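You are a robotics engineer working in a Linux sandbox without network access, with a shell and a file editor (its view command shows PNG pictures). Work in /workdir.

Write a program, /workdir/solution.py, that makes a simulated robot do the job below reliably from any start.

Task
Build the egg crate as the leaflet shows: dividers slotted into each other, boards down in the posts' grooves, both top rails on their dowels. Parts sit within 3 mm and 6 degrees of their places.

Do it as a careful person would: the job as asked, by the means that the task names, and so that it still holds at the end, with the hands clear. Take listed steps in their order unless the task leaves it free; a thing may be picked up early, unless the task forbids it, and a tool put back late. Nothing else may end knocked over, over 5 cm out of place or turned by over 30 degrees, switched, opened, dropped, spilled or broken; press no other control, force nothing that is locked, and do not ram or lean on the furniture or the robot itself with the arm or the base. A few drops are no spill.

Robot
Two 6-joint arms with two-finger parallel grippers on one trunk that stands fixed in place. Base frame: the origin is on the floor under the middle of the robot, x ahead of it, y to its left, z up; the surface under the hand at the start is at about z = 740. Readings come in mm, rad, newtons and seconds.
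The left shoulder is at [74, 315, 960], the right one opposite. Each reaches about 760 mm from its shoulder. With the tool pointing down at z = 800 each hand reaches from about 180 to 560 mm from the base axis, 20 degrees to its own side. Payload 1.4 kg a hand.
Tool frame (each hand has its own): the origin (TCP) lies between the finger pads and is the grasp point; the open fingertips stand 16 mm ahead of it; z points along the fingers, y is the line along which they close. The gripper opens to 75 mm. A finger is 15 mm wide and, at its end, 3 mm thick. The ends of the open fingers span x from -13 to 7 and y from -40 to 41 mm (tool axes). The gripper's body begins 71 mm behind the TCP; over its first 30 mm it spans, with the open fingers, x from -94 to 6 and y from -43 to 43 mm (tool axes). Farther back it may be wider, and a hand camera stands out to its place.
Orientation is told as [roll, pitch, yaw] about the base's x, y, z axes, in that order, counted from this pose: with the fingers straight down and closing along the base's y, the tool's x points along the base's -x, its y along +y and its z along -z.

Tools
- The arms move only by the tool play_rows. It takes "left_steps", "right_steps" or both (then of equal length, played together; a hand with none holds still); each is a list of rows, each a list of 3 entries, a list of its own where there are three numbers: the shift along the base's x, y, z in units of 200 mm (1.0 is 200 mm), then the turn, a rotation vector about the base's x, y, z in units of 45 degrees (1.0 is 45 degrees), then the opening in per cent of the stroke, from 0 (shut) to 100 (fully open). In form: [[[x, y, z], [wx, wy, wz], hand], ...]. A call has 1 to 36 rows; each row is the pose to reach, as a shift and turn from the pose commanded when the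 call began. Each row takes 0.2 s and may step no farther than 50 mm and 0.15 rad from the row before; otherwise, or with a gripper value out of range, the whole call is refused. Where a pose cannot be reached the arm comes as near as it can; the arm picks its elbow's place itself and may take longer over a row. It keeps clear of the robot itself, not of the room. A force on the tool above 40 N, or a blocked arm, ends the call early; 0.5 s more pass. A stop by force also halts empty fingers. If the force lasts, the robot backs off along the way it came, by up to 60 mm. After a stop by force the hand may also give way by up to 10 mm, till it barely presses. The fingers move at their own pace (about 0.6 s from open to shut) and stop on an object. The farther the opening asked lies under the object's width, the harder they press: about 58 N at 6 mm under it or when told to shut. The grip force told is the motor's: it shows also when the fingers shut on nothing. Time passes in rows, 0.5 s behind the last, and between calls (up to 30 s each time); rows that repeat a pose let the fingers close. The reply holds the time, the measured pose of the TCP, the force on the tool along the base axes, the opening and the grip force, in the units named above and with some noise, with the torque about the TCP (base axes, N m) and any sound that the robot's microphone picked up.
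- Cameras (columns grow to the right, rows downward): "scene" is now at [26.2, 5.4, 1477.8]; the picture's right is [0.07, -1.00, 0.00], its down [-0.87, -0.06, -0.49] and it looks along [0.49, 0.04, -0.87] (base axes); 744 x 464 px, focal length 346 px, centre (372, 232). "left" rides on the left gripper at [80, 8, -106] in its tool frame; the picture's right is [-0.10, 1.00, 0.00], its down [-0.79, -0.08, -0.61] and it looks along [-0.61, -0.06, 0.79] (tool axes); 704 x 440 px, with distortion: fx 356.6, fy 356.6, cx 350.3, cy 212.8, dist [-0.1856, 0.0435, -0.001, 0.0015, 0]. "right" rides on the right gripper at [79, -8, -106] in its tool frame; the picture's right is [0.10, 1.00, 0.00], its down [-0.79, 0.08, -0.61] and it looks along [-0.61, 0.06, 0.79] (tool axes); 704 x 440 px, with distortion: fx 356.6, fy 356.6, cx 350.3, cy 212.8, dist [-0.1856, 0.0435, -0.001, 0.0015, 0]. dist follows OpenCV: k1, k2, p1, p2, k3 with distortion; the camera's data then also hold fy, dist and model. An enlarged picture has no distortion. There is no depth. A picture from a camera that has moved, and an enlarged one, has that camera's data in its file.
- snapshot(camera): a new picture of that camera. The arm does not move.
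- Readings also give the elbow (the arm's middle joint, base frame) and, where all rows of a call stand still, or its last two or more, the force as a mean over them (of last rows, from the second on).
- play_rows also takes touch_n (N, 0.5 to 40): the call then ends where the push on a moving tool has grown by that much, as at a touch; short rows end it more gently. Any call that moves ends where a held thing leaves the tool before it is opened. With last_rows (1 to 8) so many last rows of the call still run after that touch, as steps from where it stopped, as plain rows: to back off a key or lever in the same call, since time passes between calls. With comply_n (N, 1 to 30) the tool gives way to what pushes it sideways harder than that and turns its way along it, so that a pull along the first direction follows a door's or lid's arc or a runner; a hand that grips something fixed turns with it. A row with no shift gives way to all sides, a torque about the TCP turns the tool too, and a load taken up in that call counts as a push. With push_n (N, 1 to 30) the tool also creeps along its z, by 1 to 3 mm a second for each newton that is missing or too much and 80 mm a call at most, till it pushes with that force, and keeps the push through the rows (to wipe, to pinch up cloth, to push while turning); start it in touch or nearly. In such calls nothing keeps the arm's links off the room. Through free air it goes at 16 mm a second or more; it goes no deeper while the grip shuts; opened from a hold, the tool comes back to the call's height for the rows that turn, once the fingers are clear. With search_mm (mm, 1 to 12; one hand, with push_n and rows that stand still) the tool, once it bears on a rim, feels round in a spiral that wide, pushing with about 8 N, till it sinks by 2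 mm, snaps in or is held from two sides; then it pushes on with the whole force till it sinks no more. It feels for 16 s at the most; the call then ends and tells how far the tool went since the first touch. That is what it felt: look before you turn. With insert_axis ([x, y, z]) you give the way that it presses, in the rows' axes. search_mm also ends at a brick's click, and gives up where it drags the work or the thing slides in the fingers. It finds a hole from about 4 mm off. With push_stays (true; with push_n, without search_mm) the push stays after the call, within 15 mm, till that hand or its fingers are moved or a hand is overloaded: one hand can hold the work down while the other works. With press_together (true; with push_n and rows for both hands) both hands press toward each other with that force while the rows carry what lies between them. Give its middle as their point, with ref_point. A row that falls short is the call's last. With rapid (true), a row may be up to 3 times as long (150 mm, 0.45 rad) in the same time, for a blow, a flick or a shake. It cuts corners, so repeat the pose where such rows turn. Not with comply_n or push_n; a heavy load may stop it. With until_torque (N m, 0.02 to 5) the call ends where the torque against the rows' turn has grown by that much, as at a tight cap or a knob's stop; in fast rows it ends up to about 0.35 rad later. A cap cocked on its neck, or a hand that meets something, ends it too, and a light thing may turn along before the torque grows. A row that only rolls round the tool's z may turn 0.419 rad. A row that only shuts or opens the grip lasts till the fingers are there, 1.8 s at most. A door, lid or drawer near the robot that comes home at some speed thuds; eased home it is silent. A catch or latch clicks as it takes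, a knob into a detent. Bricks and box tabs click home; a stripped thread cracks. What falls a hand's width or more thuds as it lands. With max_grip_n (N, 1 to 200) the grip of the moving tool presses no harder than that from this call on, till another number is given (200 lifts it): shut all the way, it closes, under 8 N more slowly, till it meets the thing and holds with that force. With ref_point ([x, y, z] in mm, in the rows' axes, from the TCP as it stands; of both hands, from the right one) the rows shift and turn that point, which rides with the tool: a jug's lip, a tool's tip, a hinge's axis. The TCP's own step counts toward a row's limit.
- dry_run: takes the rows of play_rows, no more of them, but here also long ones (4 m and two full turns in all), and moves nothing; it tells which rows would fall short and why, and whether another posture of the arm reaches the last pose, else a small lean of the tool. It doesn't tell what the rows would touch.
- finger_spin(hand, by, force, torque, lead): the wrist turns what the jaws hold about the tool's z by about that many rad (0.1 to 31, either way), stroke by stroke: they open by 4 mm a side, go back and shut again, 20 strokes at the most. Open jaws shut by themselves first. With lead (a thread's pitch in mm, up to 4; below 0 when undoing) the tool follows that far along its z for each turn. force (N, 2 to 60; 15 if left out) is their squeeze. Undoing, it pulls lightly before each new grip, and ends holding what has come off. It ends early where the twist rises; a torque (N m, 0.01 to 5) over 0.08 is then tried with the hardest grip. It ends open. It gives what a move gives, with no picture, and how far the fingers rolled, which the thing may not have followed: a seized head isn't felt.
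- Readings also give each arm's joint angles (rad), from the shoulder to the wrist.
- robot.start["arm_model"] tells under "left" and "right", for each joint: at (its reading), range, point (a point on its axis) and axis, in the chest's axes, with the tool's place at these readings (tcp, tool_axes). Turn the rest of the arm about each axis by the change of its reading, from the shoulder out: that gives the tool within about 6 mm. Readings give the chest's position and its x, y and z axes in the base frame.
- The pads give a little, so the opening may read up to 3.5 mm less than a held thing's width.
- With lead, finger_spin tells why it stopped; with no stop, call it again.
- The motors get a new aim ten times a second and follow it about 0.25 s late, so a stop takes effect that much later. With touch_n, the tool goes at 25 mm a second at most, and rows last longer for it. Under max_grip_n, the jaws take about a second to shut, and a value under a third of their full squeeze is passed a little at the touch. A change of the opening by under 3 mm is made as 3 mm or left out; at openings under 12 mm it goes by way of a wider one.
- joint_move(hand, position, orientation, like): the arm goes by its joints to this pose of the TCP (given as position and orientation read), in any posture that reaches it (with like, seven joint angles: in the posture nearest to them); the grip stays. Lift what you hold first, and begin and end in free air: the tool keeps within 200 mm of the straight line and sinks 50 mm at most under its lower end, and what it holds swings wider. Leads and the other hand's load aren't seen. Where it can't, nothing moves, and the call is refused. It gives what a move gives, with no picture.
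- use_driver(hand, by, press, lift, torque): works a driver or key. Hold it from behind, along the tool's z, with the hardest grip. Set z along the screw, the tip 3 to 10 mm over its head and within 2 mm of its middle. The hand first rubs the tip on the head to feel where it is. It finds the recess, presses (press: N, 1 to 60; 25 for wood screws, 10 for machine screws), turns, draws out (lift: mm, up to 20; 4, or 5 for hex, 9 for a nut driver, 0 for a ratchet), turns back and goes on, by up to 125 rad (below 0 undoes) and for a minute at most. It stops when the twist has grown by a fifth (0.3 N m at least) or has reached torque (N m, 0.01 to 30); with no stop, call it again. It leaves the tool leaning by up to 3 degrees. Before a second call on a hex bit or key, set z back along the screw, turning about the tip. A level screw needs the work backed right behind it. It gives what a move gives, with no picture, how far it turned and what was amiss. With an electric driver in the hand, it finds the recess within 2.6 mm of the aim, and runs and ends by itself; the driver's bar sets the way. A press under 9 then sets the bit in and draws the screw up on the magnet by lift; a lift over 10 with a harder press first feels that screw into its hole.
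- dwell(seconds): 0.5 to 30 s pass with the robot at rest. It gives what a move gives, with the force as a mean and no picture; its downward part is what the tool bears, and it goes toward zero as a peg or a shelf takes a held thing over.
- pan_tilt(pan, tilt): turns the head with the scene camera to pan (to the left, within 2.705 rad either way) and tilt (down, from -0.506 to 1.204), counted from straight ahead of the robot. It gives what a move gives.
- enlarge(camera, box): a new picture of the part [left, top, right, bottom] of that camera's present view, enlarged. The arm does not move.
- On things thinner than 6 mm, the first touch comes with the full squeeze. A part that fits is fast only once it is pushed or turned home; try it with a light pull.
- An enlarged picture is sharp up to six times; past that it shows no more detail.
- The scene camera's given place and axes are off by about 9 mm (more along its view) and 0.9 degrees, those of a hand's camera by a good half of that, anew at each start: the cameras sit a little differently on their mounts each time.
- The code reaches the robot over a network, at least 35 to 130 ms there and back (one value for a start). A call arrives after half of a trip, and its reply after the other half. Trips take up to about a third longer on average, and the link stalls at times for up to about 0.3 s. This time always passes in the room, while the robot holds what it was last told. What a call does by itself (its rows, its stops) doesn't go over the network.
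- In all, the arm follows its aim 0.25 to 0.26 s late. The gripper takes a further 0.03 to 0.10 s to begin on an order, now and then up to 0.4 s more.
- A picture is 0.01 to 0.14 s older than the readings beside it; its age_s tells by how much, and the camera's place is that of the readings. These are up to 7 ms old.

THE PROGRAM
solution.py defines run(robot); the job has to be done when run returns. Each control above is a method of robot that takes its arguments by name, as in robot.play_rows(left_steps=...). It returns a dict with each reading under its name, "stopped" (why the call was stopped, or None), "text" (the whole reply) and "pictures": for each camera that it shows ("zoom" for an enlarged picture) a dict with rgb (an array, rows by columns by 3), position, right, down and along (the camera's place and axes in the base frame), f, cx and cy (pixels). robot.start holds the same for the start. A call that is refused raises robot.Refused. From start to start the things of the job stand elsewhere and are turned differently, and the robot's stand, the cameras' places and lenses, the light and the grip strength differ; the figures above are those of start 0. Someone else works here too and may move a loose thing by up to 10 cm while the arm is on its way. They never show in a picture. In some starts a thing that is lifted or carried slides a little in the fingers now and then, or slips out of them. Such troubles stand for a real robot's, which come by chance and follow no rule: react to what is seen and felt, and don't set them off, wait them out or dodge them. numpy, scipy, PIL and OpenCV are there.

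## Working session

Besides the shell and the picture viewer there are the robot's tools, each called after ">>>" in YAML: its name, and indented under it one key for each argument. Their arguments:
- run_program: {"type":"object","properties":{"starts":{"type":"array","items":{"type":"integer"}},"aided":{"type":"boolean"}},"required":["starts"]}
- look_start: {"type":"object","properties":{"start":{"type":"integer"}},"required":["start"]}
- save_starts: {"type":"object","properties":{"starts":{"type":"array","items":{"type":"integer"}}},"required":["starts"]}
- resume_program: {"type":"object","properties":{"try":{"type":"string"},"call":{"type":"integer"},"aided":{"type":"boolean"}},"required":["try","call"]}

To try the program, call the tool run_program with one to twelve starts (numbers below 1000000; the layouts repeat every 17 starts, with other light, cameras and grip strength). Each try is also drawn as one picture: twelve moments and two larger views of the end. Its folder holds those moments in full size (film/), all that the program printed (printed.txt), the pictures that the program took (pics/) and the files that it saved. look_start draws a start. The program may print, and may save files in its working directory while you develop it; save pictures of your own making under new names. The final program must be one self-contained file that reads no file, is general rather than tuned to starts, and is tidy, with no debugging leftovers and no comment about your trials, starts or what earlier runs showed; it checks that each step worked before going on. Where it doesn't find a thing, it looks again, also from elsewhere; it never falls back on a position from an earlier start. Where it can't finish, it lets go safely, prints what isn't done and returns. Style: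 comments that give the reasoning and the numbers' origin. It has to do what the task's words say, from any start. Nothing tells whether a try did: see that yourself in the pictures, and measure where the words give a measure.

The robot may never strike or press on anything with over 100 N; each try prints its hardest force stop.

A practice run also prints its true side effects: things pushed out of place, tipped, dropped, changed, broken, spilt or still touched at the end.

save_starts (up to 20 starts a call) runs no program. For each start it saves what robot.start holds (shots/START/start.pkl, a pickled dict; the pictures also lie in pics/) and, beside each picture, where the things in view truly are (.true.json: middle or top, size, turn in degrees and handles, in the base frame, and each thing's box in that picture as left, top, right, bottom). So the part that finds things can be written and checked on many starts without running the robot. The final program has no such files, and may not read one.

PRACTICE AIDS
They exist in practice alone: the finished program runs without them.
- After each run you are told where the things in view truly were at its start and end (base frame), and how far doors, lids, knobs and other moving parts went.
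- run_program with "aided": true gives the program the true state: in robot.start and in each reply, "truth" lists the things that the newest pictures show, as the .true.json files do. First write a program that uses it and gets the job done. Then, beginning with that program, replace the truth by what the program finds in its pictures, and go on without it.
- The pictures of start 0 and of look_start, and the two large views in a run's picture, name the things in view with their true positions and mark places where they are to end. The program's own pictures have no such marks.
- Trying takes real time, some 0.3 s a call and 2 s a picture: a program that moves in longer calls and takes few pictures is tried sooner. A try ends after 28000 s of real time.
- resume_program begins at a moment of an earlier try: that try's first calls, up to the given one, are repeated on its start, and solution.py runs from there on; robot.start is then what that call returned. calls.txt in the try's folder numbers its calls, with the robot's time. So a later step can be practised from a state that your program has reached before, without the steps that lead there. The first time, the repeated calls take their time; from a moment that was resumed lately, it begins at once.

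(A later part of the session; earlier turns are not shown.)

```bash
cd /workdir && wc -l src/*.py && awk 'length>120' src/*.py | head && cat dev/build.sh && cat src/45_arm.py
```

```text
   190 src/10_geometry.py
   158 src/20_parts.py
   286 src/30_vision.py
   150 src/35_finding.py
   138 src/37_fallen.py
   151 src/40_kinematics.py
   229 src/45_arm.py
   277 src/50_bench.py
   541 src/60_plan.py
   655 src/70_job.py
  2775 total
#!/bin/bash
# build.sh [extra files...] : solution.py from src/*.py (+ dev extras)
cd /workdir; : > solution.py
first=1
for f in src/*.py "$@"; do [ $first = 1 ] || printf '\n\n' >> solution.py; first=0; cat $f >> solution.py; done
python3 -m py_compile solution.py && wc -l solution.py
# ----------------------------------------------------------------------------
# Driving a soft arm with friction, whose readings are off by degrees
# ----------------------------------------------------------------------------
ROW = 0.2
# Measured on the arms: how far a joint trails its command in steady motion; the shortest pulse that
# moves it at all, forth and back, with what each N m of load adds to that; the share of the rest
# of a pulse that it then follows, and how much that scatters.
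TRAIL = np.array([0.42, 1.5, 0.9, 1.35, 1.15, 0.7]) * DEG
BREAKAWAY = np.array([[0.7, 0.28, 0.85, 1.34, 1.26, 0.91], [0.7, 0.1, 1.4, 1.46, 1.26, 0.91]]) * DEG
LOAD_FRICTION, LOAD_HELP = np.array([[0, 0.19, 0, 0.14, 0, 0], [0, 0.05, 0, 0.22, 0, 0]]) * DEG
FOLLOWS = np.array([0.85, 1.0, 0.77, 0.78, 0.74, 0.73])
SCATTER = np.array([0.07, 0.11, 0.16, 0.16, 0.13, 0.1]) * DEG
STIFFNESS = np.array([80, 80, 80, 10, 10, 10]) * 1000.0  # N mm per rad, from the give under known loads
PLAY = np.array([0.05, 0, 0, 0, 0.035, 0.05]) * DEG  # gravity takes up the play of the three pitch joints
# The readings' errors are estimated from pictures as the work goes on: joint offsets, sag per N m,
# the place of the shoulder and that of the fingers on the flange. This is their covariance at first.
FIRST_DOUBT = np.diag(np.r_[np.full(6, 1.8 * DEG), np.array([0.01, 0.1, 0.15, 0.4, 0.3, 0.3]) * DEG,
                            spread((12, 12, 7), 0.5), spread(2, 0.6)] ** 2)
SUBSETS = (np.arange(1, 64)[:, None] >> np.arange(6)) & 1 > 0


class Halt(Exception):
    """Something that the step in hand cannot go on from."""


def gravity_torques(frames):
    """The weight's torque on each joint in N m, with rough masses: it only scales the fitted sag."""
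    at = [T[..., :3, 3] for T in frames]
    hand = at[6] - 40 * frames[6][..., :3, 0] - 85 * frames[6][..., :3, 2]
    loads = [(1, (at[1] + at[2]) / 2, 0.0137), (2, (at[2] + at[3]) / 2, 0.0098), (3, (at[3] + at[4]) / 2, 0.0044),
             (4, at[4], 0.0039), (5, hand, 0.0069)]
    return np.stack([sum((np.cross(c - at[j], -EZ * weight) * frames[j][..., :3, AXES[j]]).sum(-1)
                         for link, c, weight in loads if link >= j) for j in range(6)], -1)


class Arm:
    def __init__(self, robot, name):
        self.robot, self.name = robot, name
        self.side = 1 if name == "left" else -1
        x, y, _ = robot.start["arm_model"][name]["point"][0]
        self.shoulder = pose((x, y, round(robot.start["chest position"][2])))
        self.errors = np.zeros(24)
        self.errors[9] = 0.4 * DEG
        self.doubt = FIRST_DOUBT.copy()
        self.stickiness = np.zeros((2, 6))  # what this arm needs beyond BREAKAWAY
        self.hand, self.held, self.grip = Frame(np.eye(4)), None, 100.0
        self.q = self.aim = self.partner = None
        self.slack, self.mishaps, self.balked = np.zeros(6), [], False
        self.read(robot.start)
        self.aim, self.in_step = self.q, False
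        given = inv(chain(self.shoulder, self.q)[-1]) @ given_pose(robot.start["pictures"][name])
        self.camera = Frame(given, parent=self.hand)

    # -- where the hand truly is
    def bias(self, q, errors):
        return errors[:6] + errors[6:12] * gravity_torques(chain(self.shoulder, q)) + self.slack

    def links(self, q, errors=None):
        """The true poses of the links and the tool at the readings q."""
        errors = self.errors if errors is None else errors
        frames = chain(nudge(self.shoulder, errors[12:18]), q + self.bias(q, errors))
        return frames[:6] + [nudge(frames[6], errors[18:])]

    def true_angles(self, tools):
        return joints_for(nudge(self.shoulder, self.errors[12:18]), tools @ inv(nudge(np.eye(4), self.errors[18:])))

    def solve(self, tools):
        """The readings at which the tool truly has these poses."""
        q = self.true_angles(tools)
        return q - self.bias(q - self.errors[:6], self.errors)

    def error_slopes(self):
        here = self.links(self.q)[-1]
        return np.array([twist_between(here, self.links(self.q, self.errors + 1e-4 * e)[-1])
                         for e in np.eye(24)]).T * 1e4

    def hand_doubt(self):
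        H = self.error_slopes()
        return H @ self.doubt @ H.T

    def learn(self, covariance):
        """Takes over the hand's pose as fitted to pictures, and its covariance (a Kalman step)."""
        H = self.error_slopes()
        prior = H @ self.doubt @ H.T
        gain = self.doubt @ H.T @ np.linalg.inv(prior)
        keep = np.eye(24) - gain @ H
        self.doubt = keep @ self.doubt @ keep.T + gain @ covariance @ gain.T
        for _ in range(2):
            self.errors = self.errors + gain @ twist_between(self.links(self.q)[-1], self.hand.local)
        self.hand.local = self.links(self.q)[-1]

    def read(self, reply):
        R = Rotation.from_euler("xyz", reply[self.name + "_orientation"]).as_matrix() @ DOWN
        before, self.q = self.q, joints_for(self.shoulder, pose(reply[self.name + "_position"], R))
        self.width = reply[self.name + "_gripper_width"]
        if before is not None:
            moved = self.q - before
            self.slack = np.clip(self.slack - moved, -PLAY, PLAY)
            # What the model leaves out, about 0.1 degrees a joint, changes as the arm moves; the play at once.
            self.doubt[:6, :6] += np.diag((0.1 * DEG) ** 2 * min(1, 0.001 + np.abs(moved).max() / 0.2)
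                                          + (0.03 * DEG) ** 2 * (np.abs(moved) > 0.1 * DEG))
        self.hand.local = self.links(self.q)[-1]

    def has_lost(self):
        """The thinnest part reads 3 mm between the pads."""
        return self.held is not None and self.width < 1.2

    # -- commands
    def play(self, aims, **options):
        """Commands one row for each set of joint angles. Tells whether all rows ran."""
        limit = np.array([47, 0.14]) * (3 if options.get("rapid") else 1)  # a little under what a row may step
        rows = []
        for aim in np.clip(aims, LOW - [0, 0, 6 * DEG, 0, 0, 0], HIGH):
            last = rows[-1] if rows else self.aim
            for parts in range(1, 100):
                between = np.linspace(last, aim, parts + 1)
                tools = chain(self.shoulder, between)[-1]
                steps = np.array([twist_between(A, B) for A, B in zip(tools, tools[1:])])
                if (np.linalg.norm(steps.reshape(-1, 2, 3), axis=2) < limit).all():
                    break
            rows += list(between[1:])
        for i in range(0, len(rows), 36):
            origin, *tools = chain(self.shoulder, np.array([self.aim] + rows[i:i + 36]))[-1]
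            steps = [[((T[:3, 3] - origin[:3, 3]) / 200).tolist(),
                      (rotvec(T[:3, :3] @ origin[:3, :3].T) / (45 * DEG)).tolist(), self.grip] for T in tools]
            reply = self.robot.play_rows(**{self.name + "_steps": steps}, **options)
            self.read(reply)
            self.partner.read(reply)
            self.aim = rows[i:i + 36][-1]
            self.in_step &= "out of reach" not in reply["text"]
            self.balked = "robot's body" in reply["text"]
            stopped = reply["stopped"] or ("it would meet the robot" if self.balked else "")
            if stopped:
                print(f"The {self.name} arm stopped: {stopped}")
                # A stop sets the commands of both arms to where they are.
                for arm in (self, self.partner):
                    arm.aim, arm.in_step = arm.q, False
            if self.balked:
                self.synchronise()
            if "left the tool" in stopped or self.has_lost() or self.partner.has_lost():
                raise Halt("a part has slipped out of the fingers")
            if stopped:
                return False
        return True

    def synchronise(self):
        """Rows count from the commanded pose, which no reading tells; a joint move sets it anew."""
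        T = chain(self.shoulder, self.q)[-1]
        try:
            reply = self.robot.joint_move(hand=self.name, position=T[:3, 3].tolist(),
                                          orientation=Rotation.from_matrix(T[:3, :3] @ DOWN).as_euler("xyz").tolist())
        except self.robot.Refused:
            return
        self.aim, self.in_step = self.q, True
        self.read(reply)

    def open_to(self, opening):
        self.grip = float(np.clip(100 * opening / STROKE, 0, 100))
        return self.play([self.q] * 3)

    def follow(self, path, speed=200.0, push=np.zeros(6)):
        """Runs through joint angles at about speed mm/s, each command ahead by what friction holds back."""
        path = np.vstack([self.q, path])
        tools = chain(self.shoulder, path)[-1]
        legs = np.maximum(np.linalg.norm(np.diff(tools[:, :3, 3], axis=0), axis=1),
                          np.abs(np.diff(path, axis=0)).max(1) * 330)
        way = np.r_[0, np.cumsum(legs + 1e-6)]
        count = int(way[-1] / (speed * ROW)) + 3
        pace = np.minimum(np.minimum(np.arange(count), np.arange(count)[::-1]) + 0.7, 2.5)
        marks = np.r_[0, np.cumsum(pace)] / pace.sum() * way[-1]
        q = np.stack([np.interp(marks, way, joint) for joint in path.T], 1)
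        # A joint that has next to no way to go is better left sticking.
        left = np.array([q[min(i + 3, count)] - q[max(i - 3, 0)] for i in range(1, count + 1)])
        lead = TRAIL * np.sign(np.diff(q, axis=0)) * (np.abs(left) > 0.15 * DEG)
        return self.play(np.vstack([q[1:] + lead, q[-1] + lead[-1], q[-1]]) + push)

    def line(self, start, goal, count=8):
        """Joint angles along the straight way between two true tool poses."""
        turn = rotvec(goal[:3, :3] @ start[:3, :3].T)
        return self.solve(np.array([pose(start[:3, 3] + s * (goal[:3, 3] - start[:3, 3]), rot(s * turn) @ start[:3, :3])
                                    for s in np.arange(1, count + 1) / count]))

    def glide(self, goal, speed=60.0, **options):
        return self.follow(self.line(self.hand.world, goal), speed, **options)

    def pressing(self, force, point):
        """The lead of the joints' commands that makes a point of the hand exert a force."""
        return force @ point_slopes(self.links(self.q), point)[0] / STIFFNESS

    def pulse(self, change):
        """Moves joints by little: a short command past their friction, then back to where they should be."""
        way = (change < 0).astype(int), np.arange(6)
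        load = gravity_torques(chain(self.shoulder, self.q))
        loaded = LOAD_FRICTION * np.abs(load) - LOAD_HELP * load * np.sign(change)
        size = (BREAKAWAY + self.stickiness)[way] + loaded + np.abs(change) / FOLLOWS
        before = self.q
        done = self.play([before + np.sign(change) * size] * 2 + [before + change], rapid=True)
        short = (np.abs(change) - (self.q - before) * np.sign(change)) * (change != 0)
        stuck = (change != 0) & (np.abs(self.q - before) < 0.08 * DEG)
        self.stickiness[way] += np.clip(0.35 * short / FOLLOWS, -0.2 * DEG, 0.2 * DEG) + 0.05 * DEG * stuck
        self.stickiness = np.clip(self.stickiness, -0.6 * DEG, 0.8 * DEG)
        return done

    def settle(self, goal, measure, pulses=12):
        """Pulses the tool towards goal till measure @ (its twist from there) is within 1 in every row."""
        caution, last, best = 1.0, np.inf, np.inf
        for attempt in range(pulses + 1):
            miss = measure @ twist_between(goal, self.hand.world)
            worst = np.abs(miss).max()
            best = min(best, worst)
            # A miss that has grown and stays is a sign of contact, which more pulses only make worse.
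            if worst < 1 or attempt == pulses or min(worst, last) > best + 3 and attempt:
                return worst
            caution, last = caution * 0.4 if 0.8 < worst / last < 1.25 else 1.0, worst
            frames = self.links(self.q)
            axes = np.array([T[:3, axis] for T, axis in zip(frames, AXES)]).T
            slopes = measure @ np.vstack([goal[:3, :3].T @ point_slopes(frames, frames[6][:3, 3])[0],
                                          goal[:3, :3].T @ axes])
            # Every joint that moves adds its own scatter, so as few are moved as will do, more if it stalls.
            options = []
            for used in SUBSETS:
                A = slopes[:, used]
                reach = (A * A).sum(0)
                change = np.zeros(6)
                change[used] = -np.linalg.solve(A.T @ A + np.diag(0.04 * reach + 1.0), A.T @ miss)
                scatter = (reach * (SCATTER[used] ** 2 + (0.2 * change[used]) ** 2)).sum()
                options.append((((miss + slopes @ change) ** 2).sum() + caution * scatter, change))
            if not self.pulse(min(options, key=lambda option: option[0])[1]):
                return np.inf
```

```bash
cd /workdir && dev/build.sh && grep -n -i "truth\|open(\|imwrite\|savez\|debug" solution.py | head; md5sum solution.py
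```

```text
2793 solution.py
f9b2e42739da99cfc109e167a1afa0b7  solution.py
```

```bash
cd /workdir && cat dev/ev.py | head -60; cat dev/hook.py | head -120
```

```text
import sys,re,glob
# ev.py run/start [from_call to_call]: event summary
for a in [x for x in sys.argv[1:] if '/' in x]:
    rng=[int(x) for x in sys.argv[1:] if '/' not in x]+[0,99999][len([x for x in sys.argv[1:] if '/' not in x]):]
    print('==',a); out=''
    for l in open(glob.glob('/workdir/runs/'+a.replace('/','_start'))[0]+'/log.txt'):
        m=re.match(r' *(\d+) +([\d.]+) +(.*)',l)
        if not m: continue
        c,t,r=int(m[1]),m[2],m[3]
        if not rng[0]<=c<=rng[1]: continue
        def sh(s): return re.sub(r'\b0\.','.',re.sub(r'-?\b0\.0\b','0',s))
        if r.startswith('pick'): out+=f'\n{c} {r}:'
        elif r.startswith('look#'):
            n=re.match(r'look#(\d+)',r)[1]
            if 'AT' in r: out+=f' #{n}'+sh(r.split('AT')[1])
            lo=[s for s in re.findall(r'\d+/(0\.\d+)',r) if float(s)<.55]
            if lo: out+=f' (#{n} low {min(lo)})'
        elif r.startswith('settle'):
            m=re.search(r'(\d+) pulses -> ([\d.inf]+)',r)
            if int(m[1])>5: out+=f' <{m[1]}p {m[2]}>'
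        elif r.startswith('insert') and 'RAISED' not in r: out+=' |I'
        elif r.startswith('swing'): out+=' v'
        elif r.startswith('let_go'): out+=' |L'
        elif r.startswith('gripped'): out+=' '+r.split(' q')[0][8:]
        elif r.startswith('seek'): out+=' {'+sh(r[11:])+'}'
        elif r.split()[0] in('thread','lowered','grip','watch','park','insert','prepare','find_kit','kit','fingers','left','right') and 'RAISED' not in r: pass
        else: out+=f'\n  !{c} '+r[:200]
    print(out)
# ---- development hooks: log file and overlays
import time as _time, traceback as _tb, sys as _sys, pickle as _pickle
np.set_printoptions(precision=2,suppress=True,linewidth=200)
_L=open('log.txt','w'); _S={'n':0,'clock':0,'calls':0,'depth':0,'pulses':0}
def _log(*a):
    print('%4d %6.1f'%(_S['calls'],_S['clock']),' '*_S['depth'],*a,file=_L); _L.flush()
def _f(v): return '['+' '.join('%.1f'%x for x in np.ravel(v))+']'
def _tw(t): return _f(np.r_[t[:3],t[3:]/DEG])
def _draw(view,marks):
    im=np.ascontiguousarray(view.rgb[:,:,::-1]).copy()
    b=view.blind>0; im[b]=im[b]*.8+(50,0,0)
    for m in marks:
        if m.view is view:
            for p,w in zip(m.uv,m.residuals(1.)[1]):
                cv2.circle(im,tuple((p*8).round().astype(int)),5,(0,255,0) if w>.15 else (255,0,255),-1,cv2.LINE_AA,3)
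    return cv2.copyMakeBorder(im,0,max(0,470-im.shape[0]),0,0,0)[:470]
class _Robot:
    def __init__(s,r): s._r=r
    def __getattr__(s,k):
        v=getattr(s._r,k)
        if k in('start','Refused'): return v
        def f(**kw):
            _S['calls']+=1
            out=v(**kw); _S['clock']=out.get('clock',_S['clock']); _S['last']=out
            rest=' '.join(l for l in out['text'].split('\n') if not l.startswith(('clock','left_','right_','chest','head pan')))
            if out.get('stopped'): _log('STOPPED',k,rest[:300])
            elif k=='play_rows' and any(w in rest for w in('thud','click','sound','short','hear')): _log('TEXT',rest[:300])
            return out
        return f
def _wrap(cls,name,after=None,before=None):
    if not hasattr(cls,name): return
    f=getattr(cls,name)
    def g(self,*a,**k):
        c=before(self,*a,**k) if before else _log(name,*[getattr(x,'name',None) or getattr(getattr(x,'part',0),'name','') for x in a])
        _S['depth']+=1
        try: r=f(self,*a,**k)
        except Exception as e:
            _S['depth']-=1
            if after and name=='look': after(self,c,None,*a,**k)
            _log(name,'RAISED',type(e).__name__,e) if not hasattr(e,'_seen') else 0
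            if not isinstance(e,Halt) and not hasattr(e,'_seen'): _log(_tb.format_exc()[-600:])
            e._seen=1; raise
        _S['depth']-=1
        if after: after(self,c,r,*a,**k)
        return r
    setattr(cls,name,g)
def _b_look(self,views,*w,**k): return [a.hand.local for a in self.arms],[t.local for t in w],_time.time()
def _a_look(self,c,r,views,*w,**k):
    _S['n']+=1
    s='look#%d %.1fs'%(_S['n'],_time.time()-c[2])+''.join(' %d/%.2f'%support([m]) for m in self.marks)
    for a,T in zip(self.arms,c[0]):
        d=twist_between(T,a.hand.local)
        if np.abs(d).max()>0 and views[0].camera is a.camera: s+=' hand'+_tw(d)
    for t,T in zip(w,c[1]): s+=' %s %d/%.2f'%(t.name[:5],*support(self.marks,t))+(_tw(twist_between(T,t.local)) if t.parent is not None else _f(twist_between(T,t.local)[[0,1,5]]*(1,1,1/DEG)))
    if w and _S.get('place') is not None and w[0].kind in LEAFLET and self.floor in w: s+=' AT'+_tw(twist_between(self.floor.world@_S['place'],w[0].world))
    if w and w[0].parent is None: s+=' @'+_f(np.r_[w[0].world[:2,3],yaw_of(w[0].world)/DEG])+' z%.1f'%[a for a in self.arms if views[0].camera is a.camera or views[0].camera is self.head][0].hand.world[2,3]
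    _log(s)
    cv2.imwrite('look%03d.jpg'%_S['n'],np.hstack([_draw(v,self.marks) for v in views]),[cv2.IMWRITE_JPEG_QUALITY,88])
_wrap(Bench,'look',_a_look,_b_look)
_wrap(Bench,'seek',lambda self,c,r,v,s,sc,f,l:_log('  seek moved',f.name or 'hand',_tw(twist_between(c,f.local))) if r else 0,lambda self,v,s,sc,f,l:f.local)
def _b_ins(self,arm,part,place): _S['place']=place; _log('insert',part.name,_f(place[:2,3]))
_wrap(Job,'insert',None,_b_ins)
for _n in('pick','watch','park','let_go','slide','recover','put_down','take_stock','hand_over','clear_away','set_aside','inspect','finish','lose','slide_back'): _wrap(Job,_n)
_wrap(Job,'drag',lambda self,c,r,arm,t,path:_log('dragged',_f(np.r_[t.world[:2,3],yaw_of(t.world)/DEG]),'goal',_f(np.r_[path[-1][:2,3],yaw_of(path[-1])/DEG])),lambda self,arm,t,path:_log('drag',arm.name,t.name,_f(np.r_[t.world[:2,3],yaw_of(t.world)/DEG]),len(path)))
def _a_grip(self,c,r,arm,thing,g,*a,**k): _log('gripped',arm.width,'w%.0f d%.0f cost %.1f'%(g.width,g.depth,g.cost),'q',_f(arm.q/DEG))
_wrap(Job,'grip',_a_grip)
_wrap(Job,'lower',lambda self,c,r,arm,part,goal,*a,**k:_log('lowered',_f(c),'->',_tw(twist_between(goal,part.world))),lambda self,arm,part,goal,*a,**k:self.heights(part,goal))
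_P=open('pulses.txt','w')
def _b_pulse(self,c): _S['pulses']+=1; _S['bk']=self.stickiness.copy(); return self.q
def _a_pulse(self,c,r,ch):
    sw=_sys._getframe(2).f_code.co_name!='settle'
    if sw: _log('swing',_f(ch[1]/DEG*10),_f((self.q-c)/DEG*10))
    print(_S['calls'],self.side,int(sw),int(self.held is not None),*['%.3f'%v for v in np.r_[c,ch,_S['bk'][(ch<0).astype(int),np.arange(6)],self.q-c]/DEG],file=_P); _P.flush()
_wrap(Arm,'pulse',_a_pulse,_b_pulse)
_wrap(Job,'thread',lambda self,c,r,*a:0 if r else _log('RETREAT'),lambda self,arm,*a:_log('thread q',_f(arm.q/DEG)))
_wrap(Arm,'settle',lambda self,c,r,goal,*a,**k:_log('settle',c[1],_S['pulses']-c[0],'pulses -> %.2f'%r,_tw(twist_between(goal,self.hand.world))),lambda self,goal,*a,**k:(_S['pulses'],_tw(twist_between(goal,self.hand.world))))
_wrap(Bench,'find_fingers',lambda self,c,r,arm,*a:_log('fingers',r,_tw(twist_between(c,arm.camera.local))),lambda self,arm,*a:arm.camera.local)
def _a_kit(self,c,r,*a):
    _log('kit',[(t.name,_f(np.r_[t.world[:2,3],yaw_of(t.world)/DEG]),'%.2f'%support(self.marks,t)[1]) for t in self.things if t.parent is None])
_wrap(Bench,'find_kit',_a_kit)
_wrap(Job,'prepare',lambda self,c,r:[_log(a.name,'errors',_f(a.errors[:12]/DEG),_tw(a.errors[12:18]),_tw(a.errors[18:])) for a in self.arms])
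def _a_seat(self,c,r,part):
    _log('seat',part.name,'OK' if part.place is not None else 'NO',_tw(twist_between(self.floor.world@c,part.world)) if c is not None else 'not entered')
_wrap(Job,'seat',_a_seat,lambda self,part:self.entered(part))
_wrap(Job,'advance',None,lambda self,kind:None)
_wrap(Job,'turn_to_fit',lambda self,c,r,part,*a,**k:_log('turned',part.name,_tw(twist_between(c,part.local))) if not np.allclose(c,part.local) else 0,lambda self,part,*a,**k:part.local)
def _a_ff(self,c,r,part): _log('found',part.name,_f((part.world@part.kind.middle)[:3,3]),'up',_f(part.world[2,:3]*10),'on',part.parent and part.parent.name)
_wrap(Job,'find_fallen',_a_ff)
_locate=locate
def locate(kind,clues,chart,op,last,reach,rng):
    t0=_time.time(); T,s=_locate(kind,clues,chart,op,last,reach,rng); _S['loc']=_S.get('loc',0)+1; job=_S['job']
    _log('locate#%d %.0fs'%(_S['loc'],_time.time()-t0),kind.name,'score %.2f'%s,_f((T@kind.middle)[:3,3]),'up',_f(T[2,:3]*10))
    views=[c.view for c in clues]; p=Thing(kind,T); ms=[Marks(v,[p],job.things+[p]) for v in views]; ms=[m for m in ms if len(m.uv)]
    for m in ms: m.search(4)
    cv2.imwrite('loc%03d.jpg'%_S['loc'],np.hstack([_draw(v,ms) for v in views[-2:]]),[cv2.IMWRITE_JPEG_QUALITY,88])
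    _pickle.dump(dict(kind=kind.name,last=last,reach=reach,T=T,open=job.open_table,things=[(t.name,t.world) for t in job.things],
        views=[dict(rgb=cv2.imencode('.png',v.rgb)[1],f=v.f,centre=v.centre,dist=v.dist,blind=np.packbits(v.blind),T=v.camera.world) for v in views]),open('loc%03d.pkl'%_S['loc'],'wb'))
    return T,s
_wrap(Job,'prepare',None,lambda self:_S.update(job=self))
def _a_way(self,c,r,part,place):
    if part.kind is CROSS and not self.tied(): _log('  leans',_f(self.rims(CROSS,place,SLOT_END)),'ends',r[1].ends,'plumb',r[3].height)
_wrap(Job,'way_in',_a_way,lambda *a:0)
def _a_wed(self,c,r,kind,place):
    if kind in(SIDE,END): _log('  posts',_f(self.rims(kind,place,POST_HEIGHT)),'WEDGED' if r else '')
_wrap(Job,'wedged',_a_wed,lambda *a:0)
_run=run
def run(robot):
    t0=_time.time()
    try: _run(_Robot(robot))
    except Exception: _log(_tb.format_exc()); print(_tb.format_exc()[-700:])
    _log('END real %.0f s'%(_time.time()-t0))
```

```bash
cd /workdir && grep -n "12 pulses\|RETREAT\|RAISED\|thread q\|insert side" runs/034_start118/log.txt | cut -c1-170 | head -70
```

```text
77: 137  186.8    thread q [-49.0 38.6 -2.5 53.6 -0.9 39.8]
108: 194  247.4    thread q [-42.1 42.0 -8.4 51.6 -5.4 46.4]
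140: 252  304.9    thread q [48.6 29.0 1.7 44.4 -19.8 48.3]
189: 334  386.1    thread q [52.8 39.2 -15.4 53.2 -20.1 52.7]
230: 414  462.9    thread q [43.2 22.5 12.0 39.8 -17.7 42.6]
270: 497  542.7    thread q [-37.6 19.0 49.4 -31.6 32.2 -22.5]
273: 514  561.5     settle [1.8 1.2 -1.2 -0.1 0.6 0.4] 12 pulses -> 1.45 [-0.1 0.4 0.4 -0.0 0.1 0.2]
295: 562  602.6     look RAISED Changed the post is not where it was
333: 595  658.0     look RAISED Changed the post is not where it was
371: 628  711.0     look RAISED Changed the post is not where it was
409: 661  763.2     look RAISED Changed the post is not where it was
447: 694  817.9     look RAISED Changed the post is not where it was
487: 730  874.8     look RAISED Changed the post is not where it was
527: 767  929.9     look RAISED Changed the post is not where it was
565: 800  982.6     look RAISED Changed the post is not where it was
612: 848 1056.0    thread q [-40.2 48.0 -18.7 31.3 -29.4 39.7]
642: 909 1117.6    thread q [-16.0 2.8 62.4 -2.0 -57.2 56.0]
683: 969 1179.3    thread q [-47.0 18.0 24.3 47.9 -1.1 41.2]
713:1039 1250.7    thread q [-57.9 30.2 7.3 26.1 -15.7 26.4]
739:1085 1293.3   insert side board [0.0 -79.0]
740:1088 1305.0    thread q [-55.3 26.7 -5.5 69.9 -0.1 33.3]
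774:1144 1349.2     settle [1.2 -1.8 -1.9 0.8 2.7 -0.1] 12 pulses -> 1.24 [-1.0 2.0 -1.0 1.2 0.5 0.1]
784:1168 1369.3     settle [-2.9 0.7 0.8 2.0 1.6 0.1] 12 pulses -> 1.64 [-0.9 2.5 -1.0 2.0 0.3 -0.0]
787:1183 1384.3     settle [-0.7 1.4 -0.5 2.0 0.4 0.0] 12 pulses -> 0.87 [-0.0 1.3 -0.1 1.0 0.3 0.1]
821:1241 1441.6   insert side board [0.0 79.0]
822:1245 1455.5    thread q [-33.0 37.6 -23.4 63.3 -17.9 53.6]
836:1275 1481.5     settle [0.6 -0.5 -2.2 1.1 2.8 -0.4] 12 pulses -> 1.69 [-0.3 2.7 -0.2 1.9 0.5 -0.7]
839:1290 1496.4     settle [-0.2 2.7 -0.2 1.9 0.5 -0.7] 12 pulses -> 3.44 [1.9 0.5 1.9 2.2 0.4 -0.8]
842:1305 1511.3     settle [2.3 0.7 2.0 2.2 0.5 -0.8] 12 pulses -> 2.01 [0.9 2.7 1.0 1.7 0.2 -0.8]
851:1326 1530.7     settle [-2.7 1.2 1.0 2.3 0.5 -0.9] 12 pulses -> 1.49 [-1.3 1.4 0.5 1.5 0.3 -0.4]
858:1345 1547.7     settle [3.8 1.1 0.6 2.5 -0.8 -0.9] 12 pulses -> 4.83 [2.6 0.9 4.2 1.6 0.6 -0.5]
880:1372 1570.2    RETREAT
884:1382 1587.0    thread q [-32.7 38.4 -24.3 63.8 -19.7 53.2]
895:1410 1613.3     settle [-1.1 -0.8 -2.6 0.6 2.4 -0.5] 12 pulses -> 1.21 [0.1 1.3 0.3 1.4 0.5 -0.4]
898:1425 1628.3     settle [-0.1 1.0 0.2 1.4 0.5 -0.2] 12 pulses -> 1.32 [-0.6 1.8 -0.6 1.5 0.1 -0.5]
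901:1440 1643.2     settle [0.1 2.5 -0.7 1.3 0.2 -0.7] 12 pulses -> 1.16 [-0.9 1.7 0.0 1.4 0.2 -0.3]
908:1459 1660.1     settle [-1.8 1.2 4.0 2.5 0.3 -0.4] 12 pulses -> 3.11 [-0.8 3.8 -1.5 1.3 -0.0 -0.6]
911:1474 1675.4     settle [-0.7 3.0 -1.5 1.1 0.0 -1.0] 12 pulses -> 5.21 [-2.0 4.5 -2.7 0.7 -0.2 -0.2]
912:1474 1675.4    RETREAT
914:1482 1685.0    thread q [-32.8 38.5 -25.3 64.7 -19.5 53.3]
925:1508 1709.3     settle [-1.9 -0.0 -4.4 0.8 2.4 -0.4] 12 pulses -> 1.69 [-0.6 2.7 -0.1 1.8 0.2 -0.8]
928:1523 1724.4     settle [-0.9 2.4 -0.1 1.9 0.3 -0.9] 12 pulses -> 1.61 [-1.2 2.1 -1.2 1.8 -0.0 -0.8]
935:1550 1751.2    RETREAT
937:1555 1754.8   insert RAISED Halt the side board does not go in
966:1579 1786.7   insert side board [0.0 79.0]
967:1581 1794.0    thread q [-32.7 37.0 -21.7 61.6 -19.9 52.9]
978:1606 1816.8     settle [0.7 -0.4 -0.9 1.1 2.7 -0.7] 12 pulses -> 1.75 [-0.4 2.4 -0.3 2.0 0.2 -0.8]
981:1621 1831.9     settle [-0.9 2.2 -0.5 1.9 0.2 -0.7] 12 pulses -> 1.74 [-0.1 2.0 0.0 2.0 0.5 -0.7]
984:1636 1846.8     settle [0.3 2.2 -0.2 1.9 0.5 -0.7] 12 pulses -> 1.53 [-0.2 1.7 0.2 1.7 0.1 -0.7]
992:1656 1865.2     settle [-1.0 1.4 4.3 2.7 0.8 -0.6] 12 pulses -> 1.85 [-0.7 2.3 -0.1 2.1 0.4 -0.7]
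995:1671 1880.4     settle [-0.5 2.4 -0.0 2.0 0.4 -0.8] 12 pulses -> 2.78 [0.7 0.1 0.4 1.5 0.3 -0.4]
1011:1698 1901.7    RETREAT
1013:1708 1916.1    thread q [-32.7 38.1 -24.4 63.8 -19.4 53.1]
1025:1734 1939.5     settle [-2.1 -0.4 -3.7 0.6 2.3 -0.3] 12 pulses -> 1.40 [-0.6 1.9 -0.6 1.6 0.6 -0.5]
1032:1753 1956.5     settle [-1.7 1.3 2.7 2.5 1.1 -0.6] 12 pulses -> 2.59 [-1.7 1.0 0.7 2.0 0.2 -0.9]
1035:1768 1971.6     settle [-2.3 0.8 0.8 2.0 0.3 -0.7] 12 pulses -> 2.61 [-2.0 3.2 -2.1 1.2 -0.3 -0.3]
1038:1783 1986.3     settle [-2.0 2.6 -2.2 1.0 -0.3 -0.8] 12 pulses -> 1.05 [0.3 1.5 0.2 1.2 0.0 -0.4]
1046:1791 1990.3    RETREAT
1048:1801 2004.7    thread q [-32.3 38.6 -23.7 63.9 -19.6 53.4]
1059:1828 2029.5     settle [-2.7 -1.4 -1.1 1.2 2.4 -0.5] 12 pulses -> 1.71 [-1.4 2.6 -0.4 1.9 0.5 -0.7]
1062:1843 2044.2     settle [-1.3 2.7 -0.5 1.9 0.4 -0.8] 12 pulses -> 1.54 [-0.3 2.3 -0.9 1.7 0.6 -0.7]
1069:1862 2060.9     settle [1.0 1.4 1.0 2.8 1.2 -0.7] 12 pulses -> 1.98 [-0.5 2.8 -0.1 2.2 0.3 -0.8]
1072:1877 2075.7     settle [-0.1 2.5 -0.6 2.0 0.3 -1.2] 12 pulses -> 1.82 [-0.1 2.0 0.3 2.1 0.3 -0.6]
1075:1892 2090.6     settle [0.2 2.2 -0.1 2.1 0.3 -0.7] 12 pulses -> 2.32 [0.2 1.4 1.8 1.6 0.6 -0.5]
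1078:1907 2105.4     settle [0.9 2.1 1.9 1.6 0.6 -0.6] 12 pulses -> 0.96 [-0.3 1.7 -0.1 1.0 -0.1 -0.3]
1113:1970 2172.0    thread q [41.1 1.7 31.1 26.4 -26.4 35.6]
1127:2002 2200.0     settle [-1.0 -1.4 -1.4 0.8 3.9 -0.6] 12 pulses -> 2.13 [-2.8 1.5 1.3 1.3 1.7 -0.3]
1130:2017 2215.2     settle [-2.7 1.9 1.0 1.1 1.7 -0.4] 12 pulses -> 0.98 [-0.6 1.7 -0.2 1.0 0.4 -0.6]
1137:2036 2232.0     settle [-1.4 -0.0 2.9 1.7 1.4 -1.2] 12 pulses -> 2.04 [1.2 1.7 -0.0 1.5 0.6 -1.1]
1140:2051 2246.7     settle [0.8 1.1 0.8 1.7 0.7 -0.9] 12 pulses -> 1.45 [0.1 1.5 0.2 1.5 0.6 -0.9]
```

```bash
cd /workdir && sed -n 805,882p runs/034_start118/log.txt | cut -c1-200; grep -n "def thread" -A75 src/70_job.py
```

```text
1212 1409.2   let_go left
1217 1411.5   look#265 0.6s 1127/0.83 251/0.85 813/0.85 hand[-0.0 -0.0 0.0 -0.0 0.0 -0.0] side  230/0.88[0.5 0.9 0.2 0.3 -0.3 -0.0] floor 1924/0.86[0.0 0.0 -0.0] AT[1.5 1.1 0.8 0.2 -0.5 -0.1]
1221 1414.5   look#266 0.7s 1236/0.84 314/0.89 944/0.85 hand[0.3 0.2 0.1 -0.0 0.0 -0.1] side  277/0.94[-0.3 -0.7 -0.4 -0.7 0.5 0.1] floor 2136/0.87[-0.0 0.0 0.0] AT[1.2 0.4 0.4 -0.5 0.0 -0.0]
1221 1414.5   seat side board OK [1.2 0.4 0.4 -0.5 0.0 -0.0]
1221 1414.5   watch right
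1221 1414.5   pick side board
1221 1414.5    grip left side board 
1227 1427.3     look#267 0.5s 681/0.74 623/0.53 hand[0.8 0.1 -0.2 -0.1 0.2 0.1] side  217/0.91[-0.5 -0.2 0.0 0.1 0.0 -0.1]
1229 1431.1     settle [1.4 1.7 -0.7 -0.4 0.3 0.2] 1 pulses -> 0.93 [-0.2 1.4 -0.5 -0.4 -0.3 0.1]
1231 1431.1     look#268 0.4s 720/0.69 587/0.58 hand[0.1 -0.2 -0.3 0.0 0.1 0.1] side  225/0.89[-0.2 -0.0 0.0 0.1 0.1 0.0]
1232 1433.7     settle [-0.0 1.5 -1.2 -0.4 -0.2 0.5] 0 pulses -> 0.98 [-0.0 1.5 -1.2 -0.4 -0.2 0.5]
1234 1433.7     look#269 0.6s 718/0.70 503/0.55 hand[0.0 0.1 -0.2 0.0 0.1 -0.1] side  207/0.97[-0.2 0.1 0.0 0.1 0.1 0.0]
1236 1436.8     settle [0.1 1.7 -1.4 -0.5 -0.0 0.5] 2 pulses -> 0.61 [-0.0 -0.5 0.2 -0.2 -0.1 0.1]
1237 1437.9    gripped 5.0 w6 d19 cost 0.6 q [3.0 19.1 32.2 31.6 22.0 -71.4]
1241 1441.6    look#270 0.7s 634/0.68 573/0.63 hand[0.2 -0.2 0.1 0.1 0.0 -0.0] side  162/0.99[-0.3 -0.1 1.8 0.2 0.6 0.1] short 978/0.58[-0.1 -0.1 0.0]
1241 1441.6   watch right
1241 1441.6   insert side board [0.0 79.0]
1245 1455.5    thread q [-33.0 37.6 -23.4 63.3 -17.9 53.6]
1248 1455.5     look#271 0.8s 1053/0.85 1953/0.87 1116/0.84 hand[0.7 1.2 -0.7 -0.4 0.3 -0.1] side  304/0.96[1.8 -0.0 -0.9 -0.2 -1.1 -0.2] floor 2791/0.88[-0.1 -0.1 0.1] AT[5.7 1.1 99.0 -0.1 -1.9 -0.2]
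1248 1455.5       posts [0.3 0.3 0.2 -0.3] 
1249 1458.6     lowered [4.8 12.2] -> [1.1 2.7 -4.3 0.8 -0.6 -0.1]
1251 1461.3     settle [2.2 -2.6 2.3 0.9 0.7 -0.3] 1 pulses -> 0.89 [-0.5 -0.2 0.1 0.5 0.4 -0.1]
1254 1461.3     look#272 0.6s 1080/0.84 2046/0.88 1141/0.85 hand[-0.8 -0.6 0.2 0.0 0.0 0.2] side  320/0.96[-0.0 -0.0 -0.1 -0.1 -0.0 -0.1] floor 2919/0.89[-0.0 0.1 -0.0] AT[-1.3 0.7 86.5 -0.1 -0.1 -0.5
1254 1461.3       posts [0.2 0.4 0.2 -0.2] 
1256 1464.5     settle [-1.3 -0.8 0.4 0.4 0.4 0.2] 2 pulses -> 0.66 [-0.1 0.1 0.1 0.4 0.4 -0.0]
1259 1464.5     look#273 0.7s 1065/0.83 2048/0.87 1142/0.84 hand[0.6 0.5 -0.4 -0.1 0.0 -0.1] side  318/0.97[0.1 -0.0 0.2 -0.0 0.1 -0.0] floor 2919/0.88[-0.0 -0.0 -0.0] AT[0.7 -1.0 86.7 -0.2 -0.0 -0.2]
1259 1464.5       posts [0.3 0.4 0.2 -0.2] 
1260 1466.6     swing [8.3] [0.0 11.1 1.6 -1.4 0.6 -0.0]
1260 1466.6     lowered [-2.7 -0.3] -> [2.0 0.7 -1.5 0.7 -0.7 -0.0]
1263 1466.6     look#274 0.8s 1067/0.84 2102/0.89 1138/0.85 hand[-0.1 -0.3 -0.1 0.0 0.0 -0.0] side  323/0.95[-0.1 -0.1 -0.0 -0.1 0.0 0.0] floor 3006/0.89[0.0 -0.0 0.0] AT[2.0 1.0 77.1 0.7 -0.7 -0.2]
1263 1466.6       posts [0.2 0.4 0.1 -0.2] 
1275 1481.5     settle [0.6 -0.5 -2.2 1.1 2.8 -0.4] 12 pulses -> 1.69 [-0.3 2.7 -0.2 1.9 0.5 -0.7]
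1278 1481.5     look#275 0.9s 1102/0.83 2056/0.87 1145/0.83 hand[0.1 0.0 -0.1 0.0 -0.0 -0.0] side  329/0.95[0.0 -0.0 -0.1 -0.0 -0.0 -0.0] floor 2947/0.88[0.0 -0.0 0.0] AT[-2.2 -1.2 76.8 1.6 1.7 -0.3]
1278 1481.5       posts [0.1 0.3 0.1 -0.2] 
1290 1496.4     settle [-0.2 2.7 -0.2 1.9 0.5 -0.7] 12 pulses -> 3.44 [1.9 0.5 1.9 2.2 0.4 -0.8]
1293 1496.4     look#276 0.7s 1103/0.83 2068/0.88 1138/0.84 hand[0.5 0.2 -0.0 -0.0 0.0 -0.0] side  330/0.94[-0.1 -0.0 -0.0 -0.0 0.0 -0.0] floor 2976/0.89[-0.0 0.0 -0.0] AT[-0.8 1.2 73.8 1.9 1.7 -0.3]
1293 1496.4       posts [0.1 0.3 0.2 -0.1] 
1305 1511.3     settle [2.3 0.7 2.0 2.2 0.5 -0.8] 12 pulses -> 2.01 [0.9 2.7 1.0 1.7 0.2 -0.8]
1308 1511.3     look#277 0.9s 1102/0.83 2061/0.88 1144/0.84 hand[-0.5 -0.3 0.2 0.0 -0.0 -0.0] side  330/0.93[-0.0 -0.0 -0.0 -0.0 0.0 -0.0] floor 2950/0.89[0.0 -0.0 0.0] AT[-2.6 -1.0 75.4 1.5 2.0 -0.1]
1308 1511.3       posts [-0.4 0.3 0.1 -0.2] 
1309 1513.5     swing [6.5] [-1.0 -0.5 2.2 -2.1 0.2 -1.1]
1310 1514.7     swing [5.8] [0.8 4.4 -0.9 1.2 -1.0 1.9]
1311 1515.9     swing [1.9] [-0.2 1.1 1.3 0.9 0.4 -0.0]
1311 1515.9     lowered [1.0 1.7] -> [0.6 1.3 1.4 2.1 -0.2 0.0]
1314 1515.9     look#278 0.8s 1091/0.83 2101/0.88 1137/0.83 hand[0.1 0.1 -0.1 -0.0 0.0 -0.0] side  335/0.93[0.1 -0.1 0.1 -0.1 -0.0 -0.0] floor 3012/0.89[0.0 -0.0 -0.0] AT[-1.2 1.1 70.2 2.0 1.7 -0.1]
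1314 1515.9       posts [0.2 0.3 0.1 0.4] 
1326 1530.7     settle [-2.7 1.2 1.0 2.3 0.5 -0.9] 12 pulses -> 1.49 [-1.3 1.4 0.5 1.5 0.3 -0.4]
1329 1530.7     look#279 0.7s 1082/0.82 2090/0.88 1136/0.84 hand[0.7 0.2 -0.2 -0.0 0.1 -0.1] side  325/0.92[0.1 -0.1 0.0 -0.0 -0.0 -0.0] floor 2998/0.89[0.0 0.0 0.0] AT[0.9 -0.3 70.1 1.1 1.8 -0.2]
1329 1530.7       posts [0.1 0.3 0.4 0.2] 
1330 1532.8     swing [8.0] [-0.2 11.4 0.0 0.4 -0.4 0.3]
1330 1532.8     lowered [-2.5 -0.0] -> [0.7 1.9 -1.2 2.1 -0.7 -0.1]
1333 1532.8     look#280 0.7s 1051/0.83 2091/0.88 1131/0.83 hand[-0.0 0.1 -0.1 -0.0 -0.0 0.0] side  326/0.90[-0.1 -0.1 -0.1 -0.1 0.0 0.0] floor 3043/0.89[0.0 0.0 0.0] AT[2.3 2.0 61.0 2.0 1.2 -0.2]
1333 1532.8       posts [0.2 1.8 2.1 1.7] 
1345 1547.7     settle [3.8 1.1 0.6 2.5 -0.8 -0.9] 12 pulses -> 4.83 [2.6 0.9 4.2 1.6 0.6 -0.5]
1348 1547.7     look#281 0.8s 1064/0.82 2101/0.88 1127/0.85 hand[-0.1 -0.1 0.1 0.0 -0.1 0.0] side  317/0.92[0.0 -0.1 -0.0 -0.1 -0.0 0.0] floor 3104/0.89[-0.0 -0.0 -0.0] AT[1.1 1.1 57.3 1.0 -0.1 -0.2]
1348 1547.7       posts [-0.1 1.3 0.7 0.9] 
1348 1547.7     lowered [-10.2 -8.3] -> [2.1 1.8 -9.2 1.7 -0.6 -0.1]
1353 1555.2     settle [3.0 -0.8 4.4 0.7 0.5 -0.4] 4 pulses -> 0.57 [-0.2 -0.6 0.1 0.3 0.0 0.0]
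1356 1555.2     look#282 0.7s 1069/0.81 2103/0.88 1128/0.83 hand[0.2 0.2 0.2 0.0 0.0 0.0] side  316/0.88[0.1 -0.1 0.1 -0.1 -0.0 0.0] floor 3081/0.89[0.0 -0.0 0.0] AT[-0.7 0.1 62.4 -0.5 0.4 -0.3]
1356 1555.2       posts [-0.4 0.6 -0.2 0.4] 
1357 1557.3     swing [8.0] [-0.2 3.0 1.1 -0.3 -0.5 0.6]
1358 1558.4     swing [4.3] [-0.0 2.3 -1.5 1.0 0.2 -0.5]
1359 1559.6     swing [2.9] [0.1 -0.1 1.1 0.1 -0.7 0.4]
1362 1563.4     lowered [3.5 3.3] -> [1.4 2.0 -4.4 0.7 -0.3 -0.1]
1365 1563.4     look#283 0.9s 1050/0.83 2113/0.89 1119/0.84 hand[-0.5 -0.2 -0.1 -0.0 -0.0 -0.0] side  311/0.91[-0.1 -0.1 -0.2 -0.0 0.0 0.0] floor 3123/0.90[-0.0 -0.0 -0.0] AT[0.5 2.6 50.2 0.7 -0.3 -0.
1365 1563.4       posts [-0.1 3.1 0.2 3.3] 
1368 1569.0     lowered [49.7 50.7] -> [-6.3 -5.4 49.3 -1.2 1.3 -0.1]
1372 1570.2        seek moved long divider [-0.8 -0.6 0.3 4.5 -0.1 -0.1]
1372 1570.2        seek moved cross divider [-3.3 0.2 0.2 -4.8 -0.1 -0.1]
1372 1570.2        seek moved cross divider [-2.0 0.5 0.9 -3.9 0.0 0.6]
1372 1570.2        seek moved post [-0.5 -0.7 0.3 -0.9 -1.9 0.3]
1372 1570.2        seek moved long divider [-1.0 -4.3 1.3 6.8 0.8 -2.9]
1372 1570.2        seek moved cross divider [-1.3 4.8 1.3 0.8 1.1 0.3]
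1372 1570.2     look#284 2.7s 1049/0.58 2150/0.79 1116/0.65 hand[0.1 0.1 0.0 0.0 -0.0 0.0] side  312/0.89[-0.2 -0.0 -0.1 -0.0 0.1 -0.1] floor 3125/0.68[0.0 0.1 -0.0] AT[-6.1 -5.5 49.2 -1.2 1.4 -0.2]
1372 1570.2       posts [-5.0 0.7 -0.2 -0.2] WEDGED
1372 1570.2    RETREAT
1379 1580.6       seek moved long divider [0.2 0.2 0.1 -4.7 0.1 -0.0]
1379 1580.6       seek moved long divider [0.2 0.1 0.1 -4.7 0.0 -0.0]
337:    def thread(self, arm, part, place):
338-        """Looks, and deals with the first gate that the part has not passed. Tells whether it got through all."""
339-        tries, stage, patience, strained = [0] * len(gates(part.kind)), 0, 0, 0
340-        while max(tries) < 4 and strained < 2:
341-            self.study(arm, part, self.floor, aside=True)
342-            if self.wedged(part.kind, place) and self.heights(part, self.floor.world @ place).max() < POST_HEIGHT:
343-                return False
344-            way = self.way_in(part, place)
345-            while stage and not self.passed(part, place, way[stage - 1], 0.3):
346-                stage -= 1
347-            while self.passed(part, place, way[stage], 2, tries[stage]):
348-                stage += 1
349-                if stage == len(way):
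350-                    return True
351-            gate = way[stage]
352-            goal = self.opening(part.kind, place, gate)
353-            off = twist_between(goal, part.world)
354-            if (stage or off[2] < 0) and (np.abs(off[:2]).max() > 9 or np.abs(off[3:]).max() > 13 * DEG):
355-                return False
356-            if gate.slack is None:
357-                # Its guides take it home.
358-                self.lower(arm, part, goal, 3 + 2 * tries[stage])
359-                self.press(arm, part, 7 + 2 * tries[stage])
360-                tries[stage] += 1
361-                continue
362-            if not patience:
363-                # After two misses the pictures are not trusted to the half millimetre.
364-                dither = self.rng.normal(size=2) * 0.8 * (tries[stage] > 1)
365-            # The post that a board lies against gives way by up to 4 mm, so each new go leans on it farther.
366-            along = 0.8 * tries[stage] * np.sign(gate.pose[0, 3]) or dither[0]
367-            above, measure, rise = self.hover(arm, part, goal @ pose((along, dither[1], 0)), gate)
368-            miss = twist_between(above, arm.hand.world)
369-            if np.abs(measure @ miss).max() > 1.15 + 0.2 * patience:
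370-                if np.linalg.norm(miss[:3]) > 5:
371-                    self.lower(arm, part, shifted(above @ part.local, EZ * 4))
372-                    arm.glide(shifted(above, EZ * 1.5), 40)
373-                patience += 1
374-                strained += arm.settle(above, measure) > 3 or patience > 5
375-                continue
376-            self.swing(arm, part, goal, rise, 3 if gate.height else 0.5)
377-            if gate.height or tries[stage]:
378-                self.lower(arm, part, shifted(goal, -EZ * (4.5 if gate.height else 2)), 3 + tries[stage])
379-            tries[stage], patience, strained = tries[stage] + 1, 0, 0
380-        return False
381-
382-    def lift(self, arm, height):
383-        """Straight up, in short steps: long ones stray enough to take the neighbours along."""
384-        start = arm.hand.world
385-        for z in np.linspace(0, height, int(height / 13) + 2)[1:]:
386-            arm.follow(drawn_in(arm.line(arm.hand.world, shifted(start, EZ * z))), 40)
387-
388-    def insert(self, arm, part, place):
389-        """Up to three goes from above; a part that others rest on is only pushed down, never drawn out."""
390-        kind = part.kind
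391-        for _ in range(3):
392-            start = shifted(self.opening(kind, place, gates(kind)[0]), EZ * 18)
393-            fresh = self.entered(part) is None
394-            if fresh:
395-                self.travel(arm, arm.solve(start @ inv(part.local)))
396-            if self.thread(arm, part, place):
397-                return
398-            # Past the hand a board's tilt shows to 2 degrees only, so near home it is let go and measured afresh.
399-            nearly = fresh and kind in (SIDE, END) and self.heights(part, self.floor.world @ place).max() < 10
400-            if (self.buried(part) or nearly and not self.wedged(kind, place)) and self.entered(part) is not None:
401-                return
402-            self.lift(arm, max(-self.heights(part, start).min() - 6, 5))
403-            self.study(arm, part, self.floor, aside=True)
404-        raise Halt(f"the {part.name} does not go in")
405-
406-    def seat(self, part):
407-        """Counts a part as built in if it sits inside the task's 3 mm and 6 degrees, well inside if still free."""
408-        place = self.entered(part)
409-        if place is not None:
410-            goal = self.floor.world @ place
411-            off = twist_between(goal, part.world)
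412-            # A long divider is free to tip, till the cross dividers hold it better than its hidden ends show.
```

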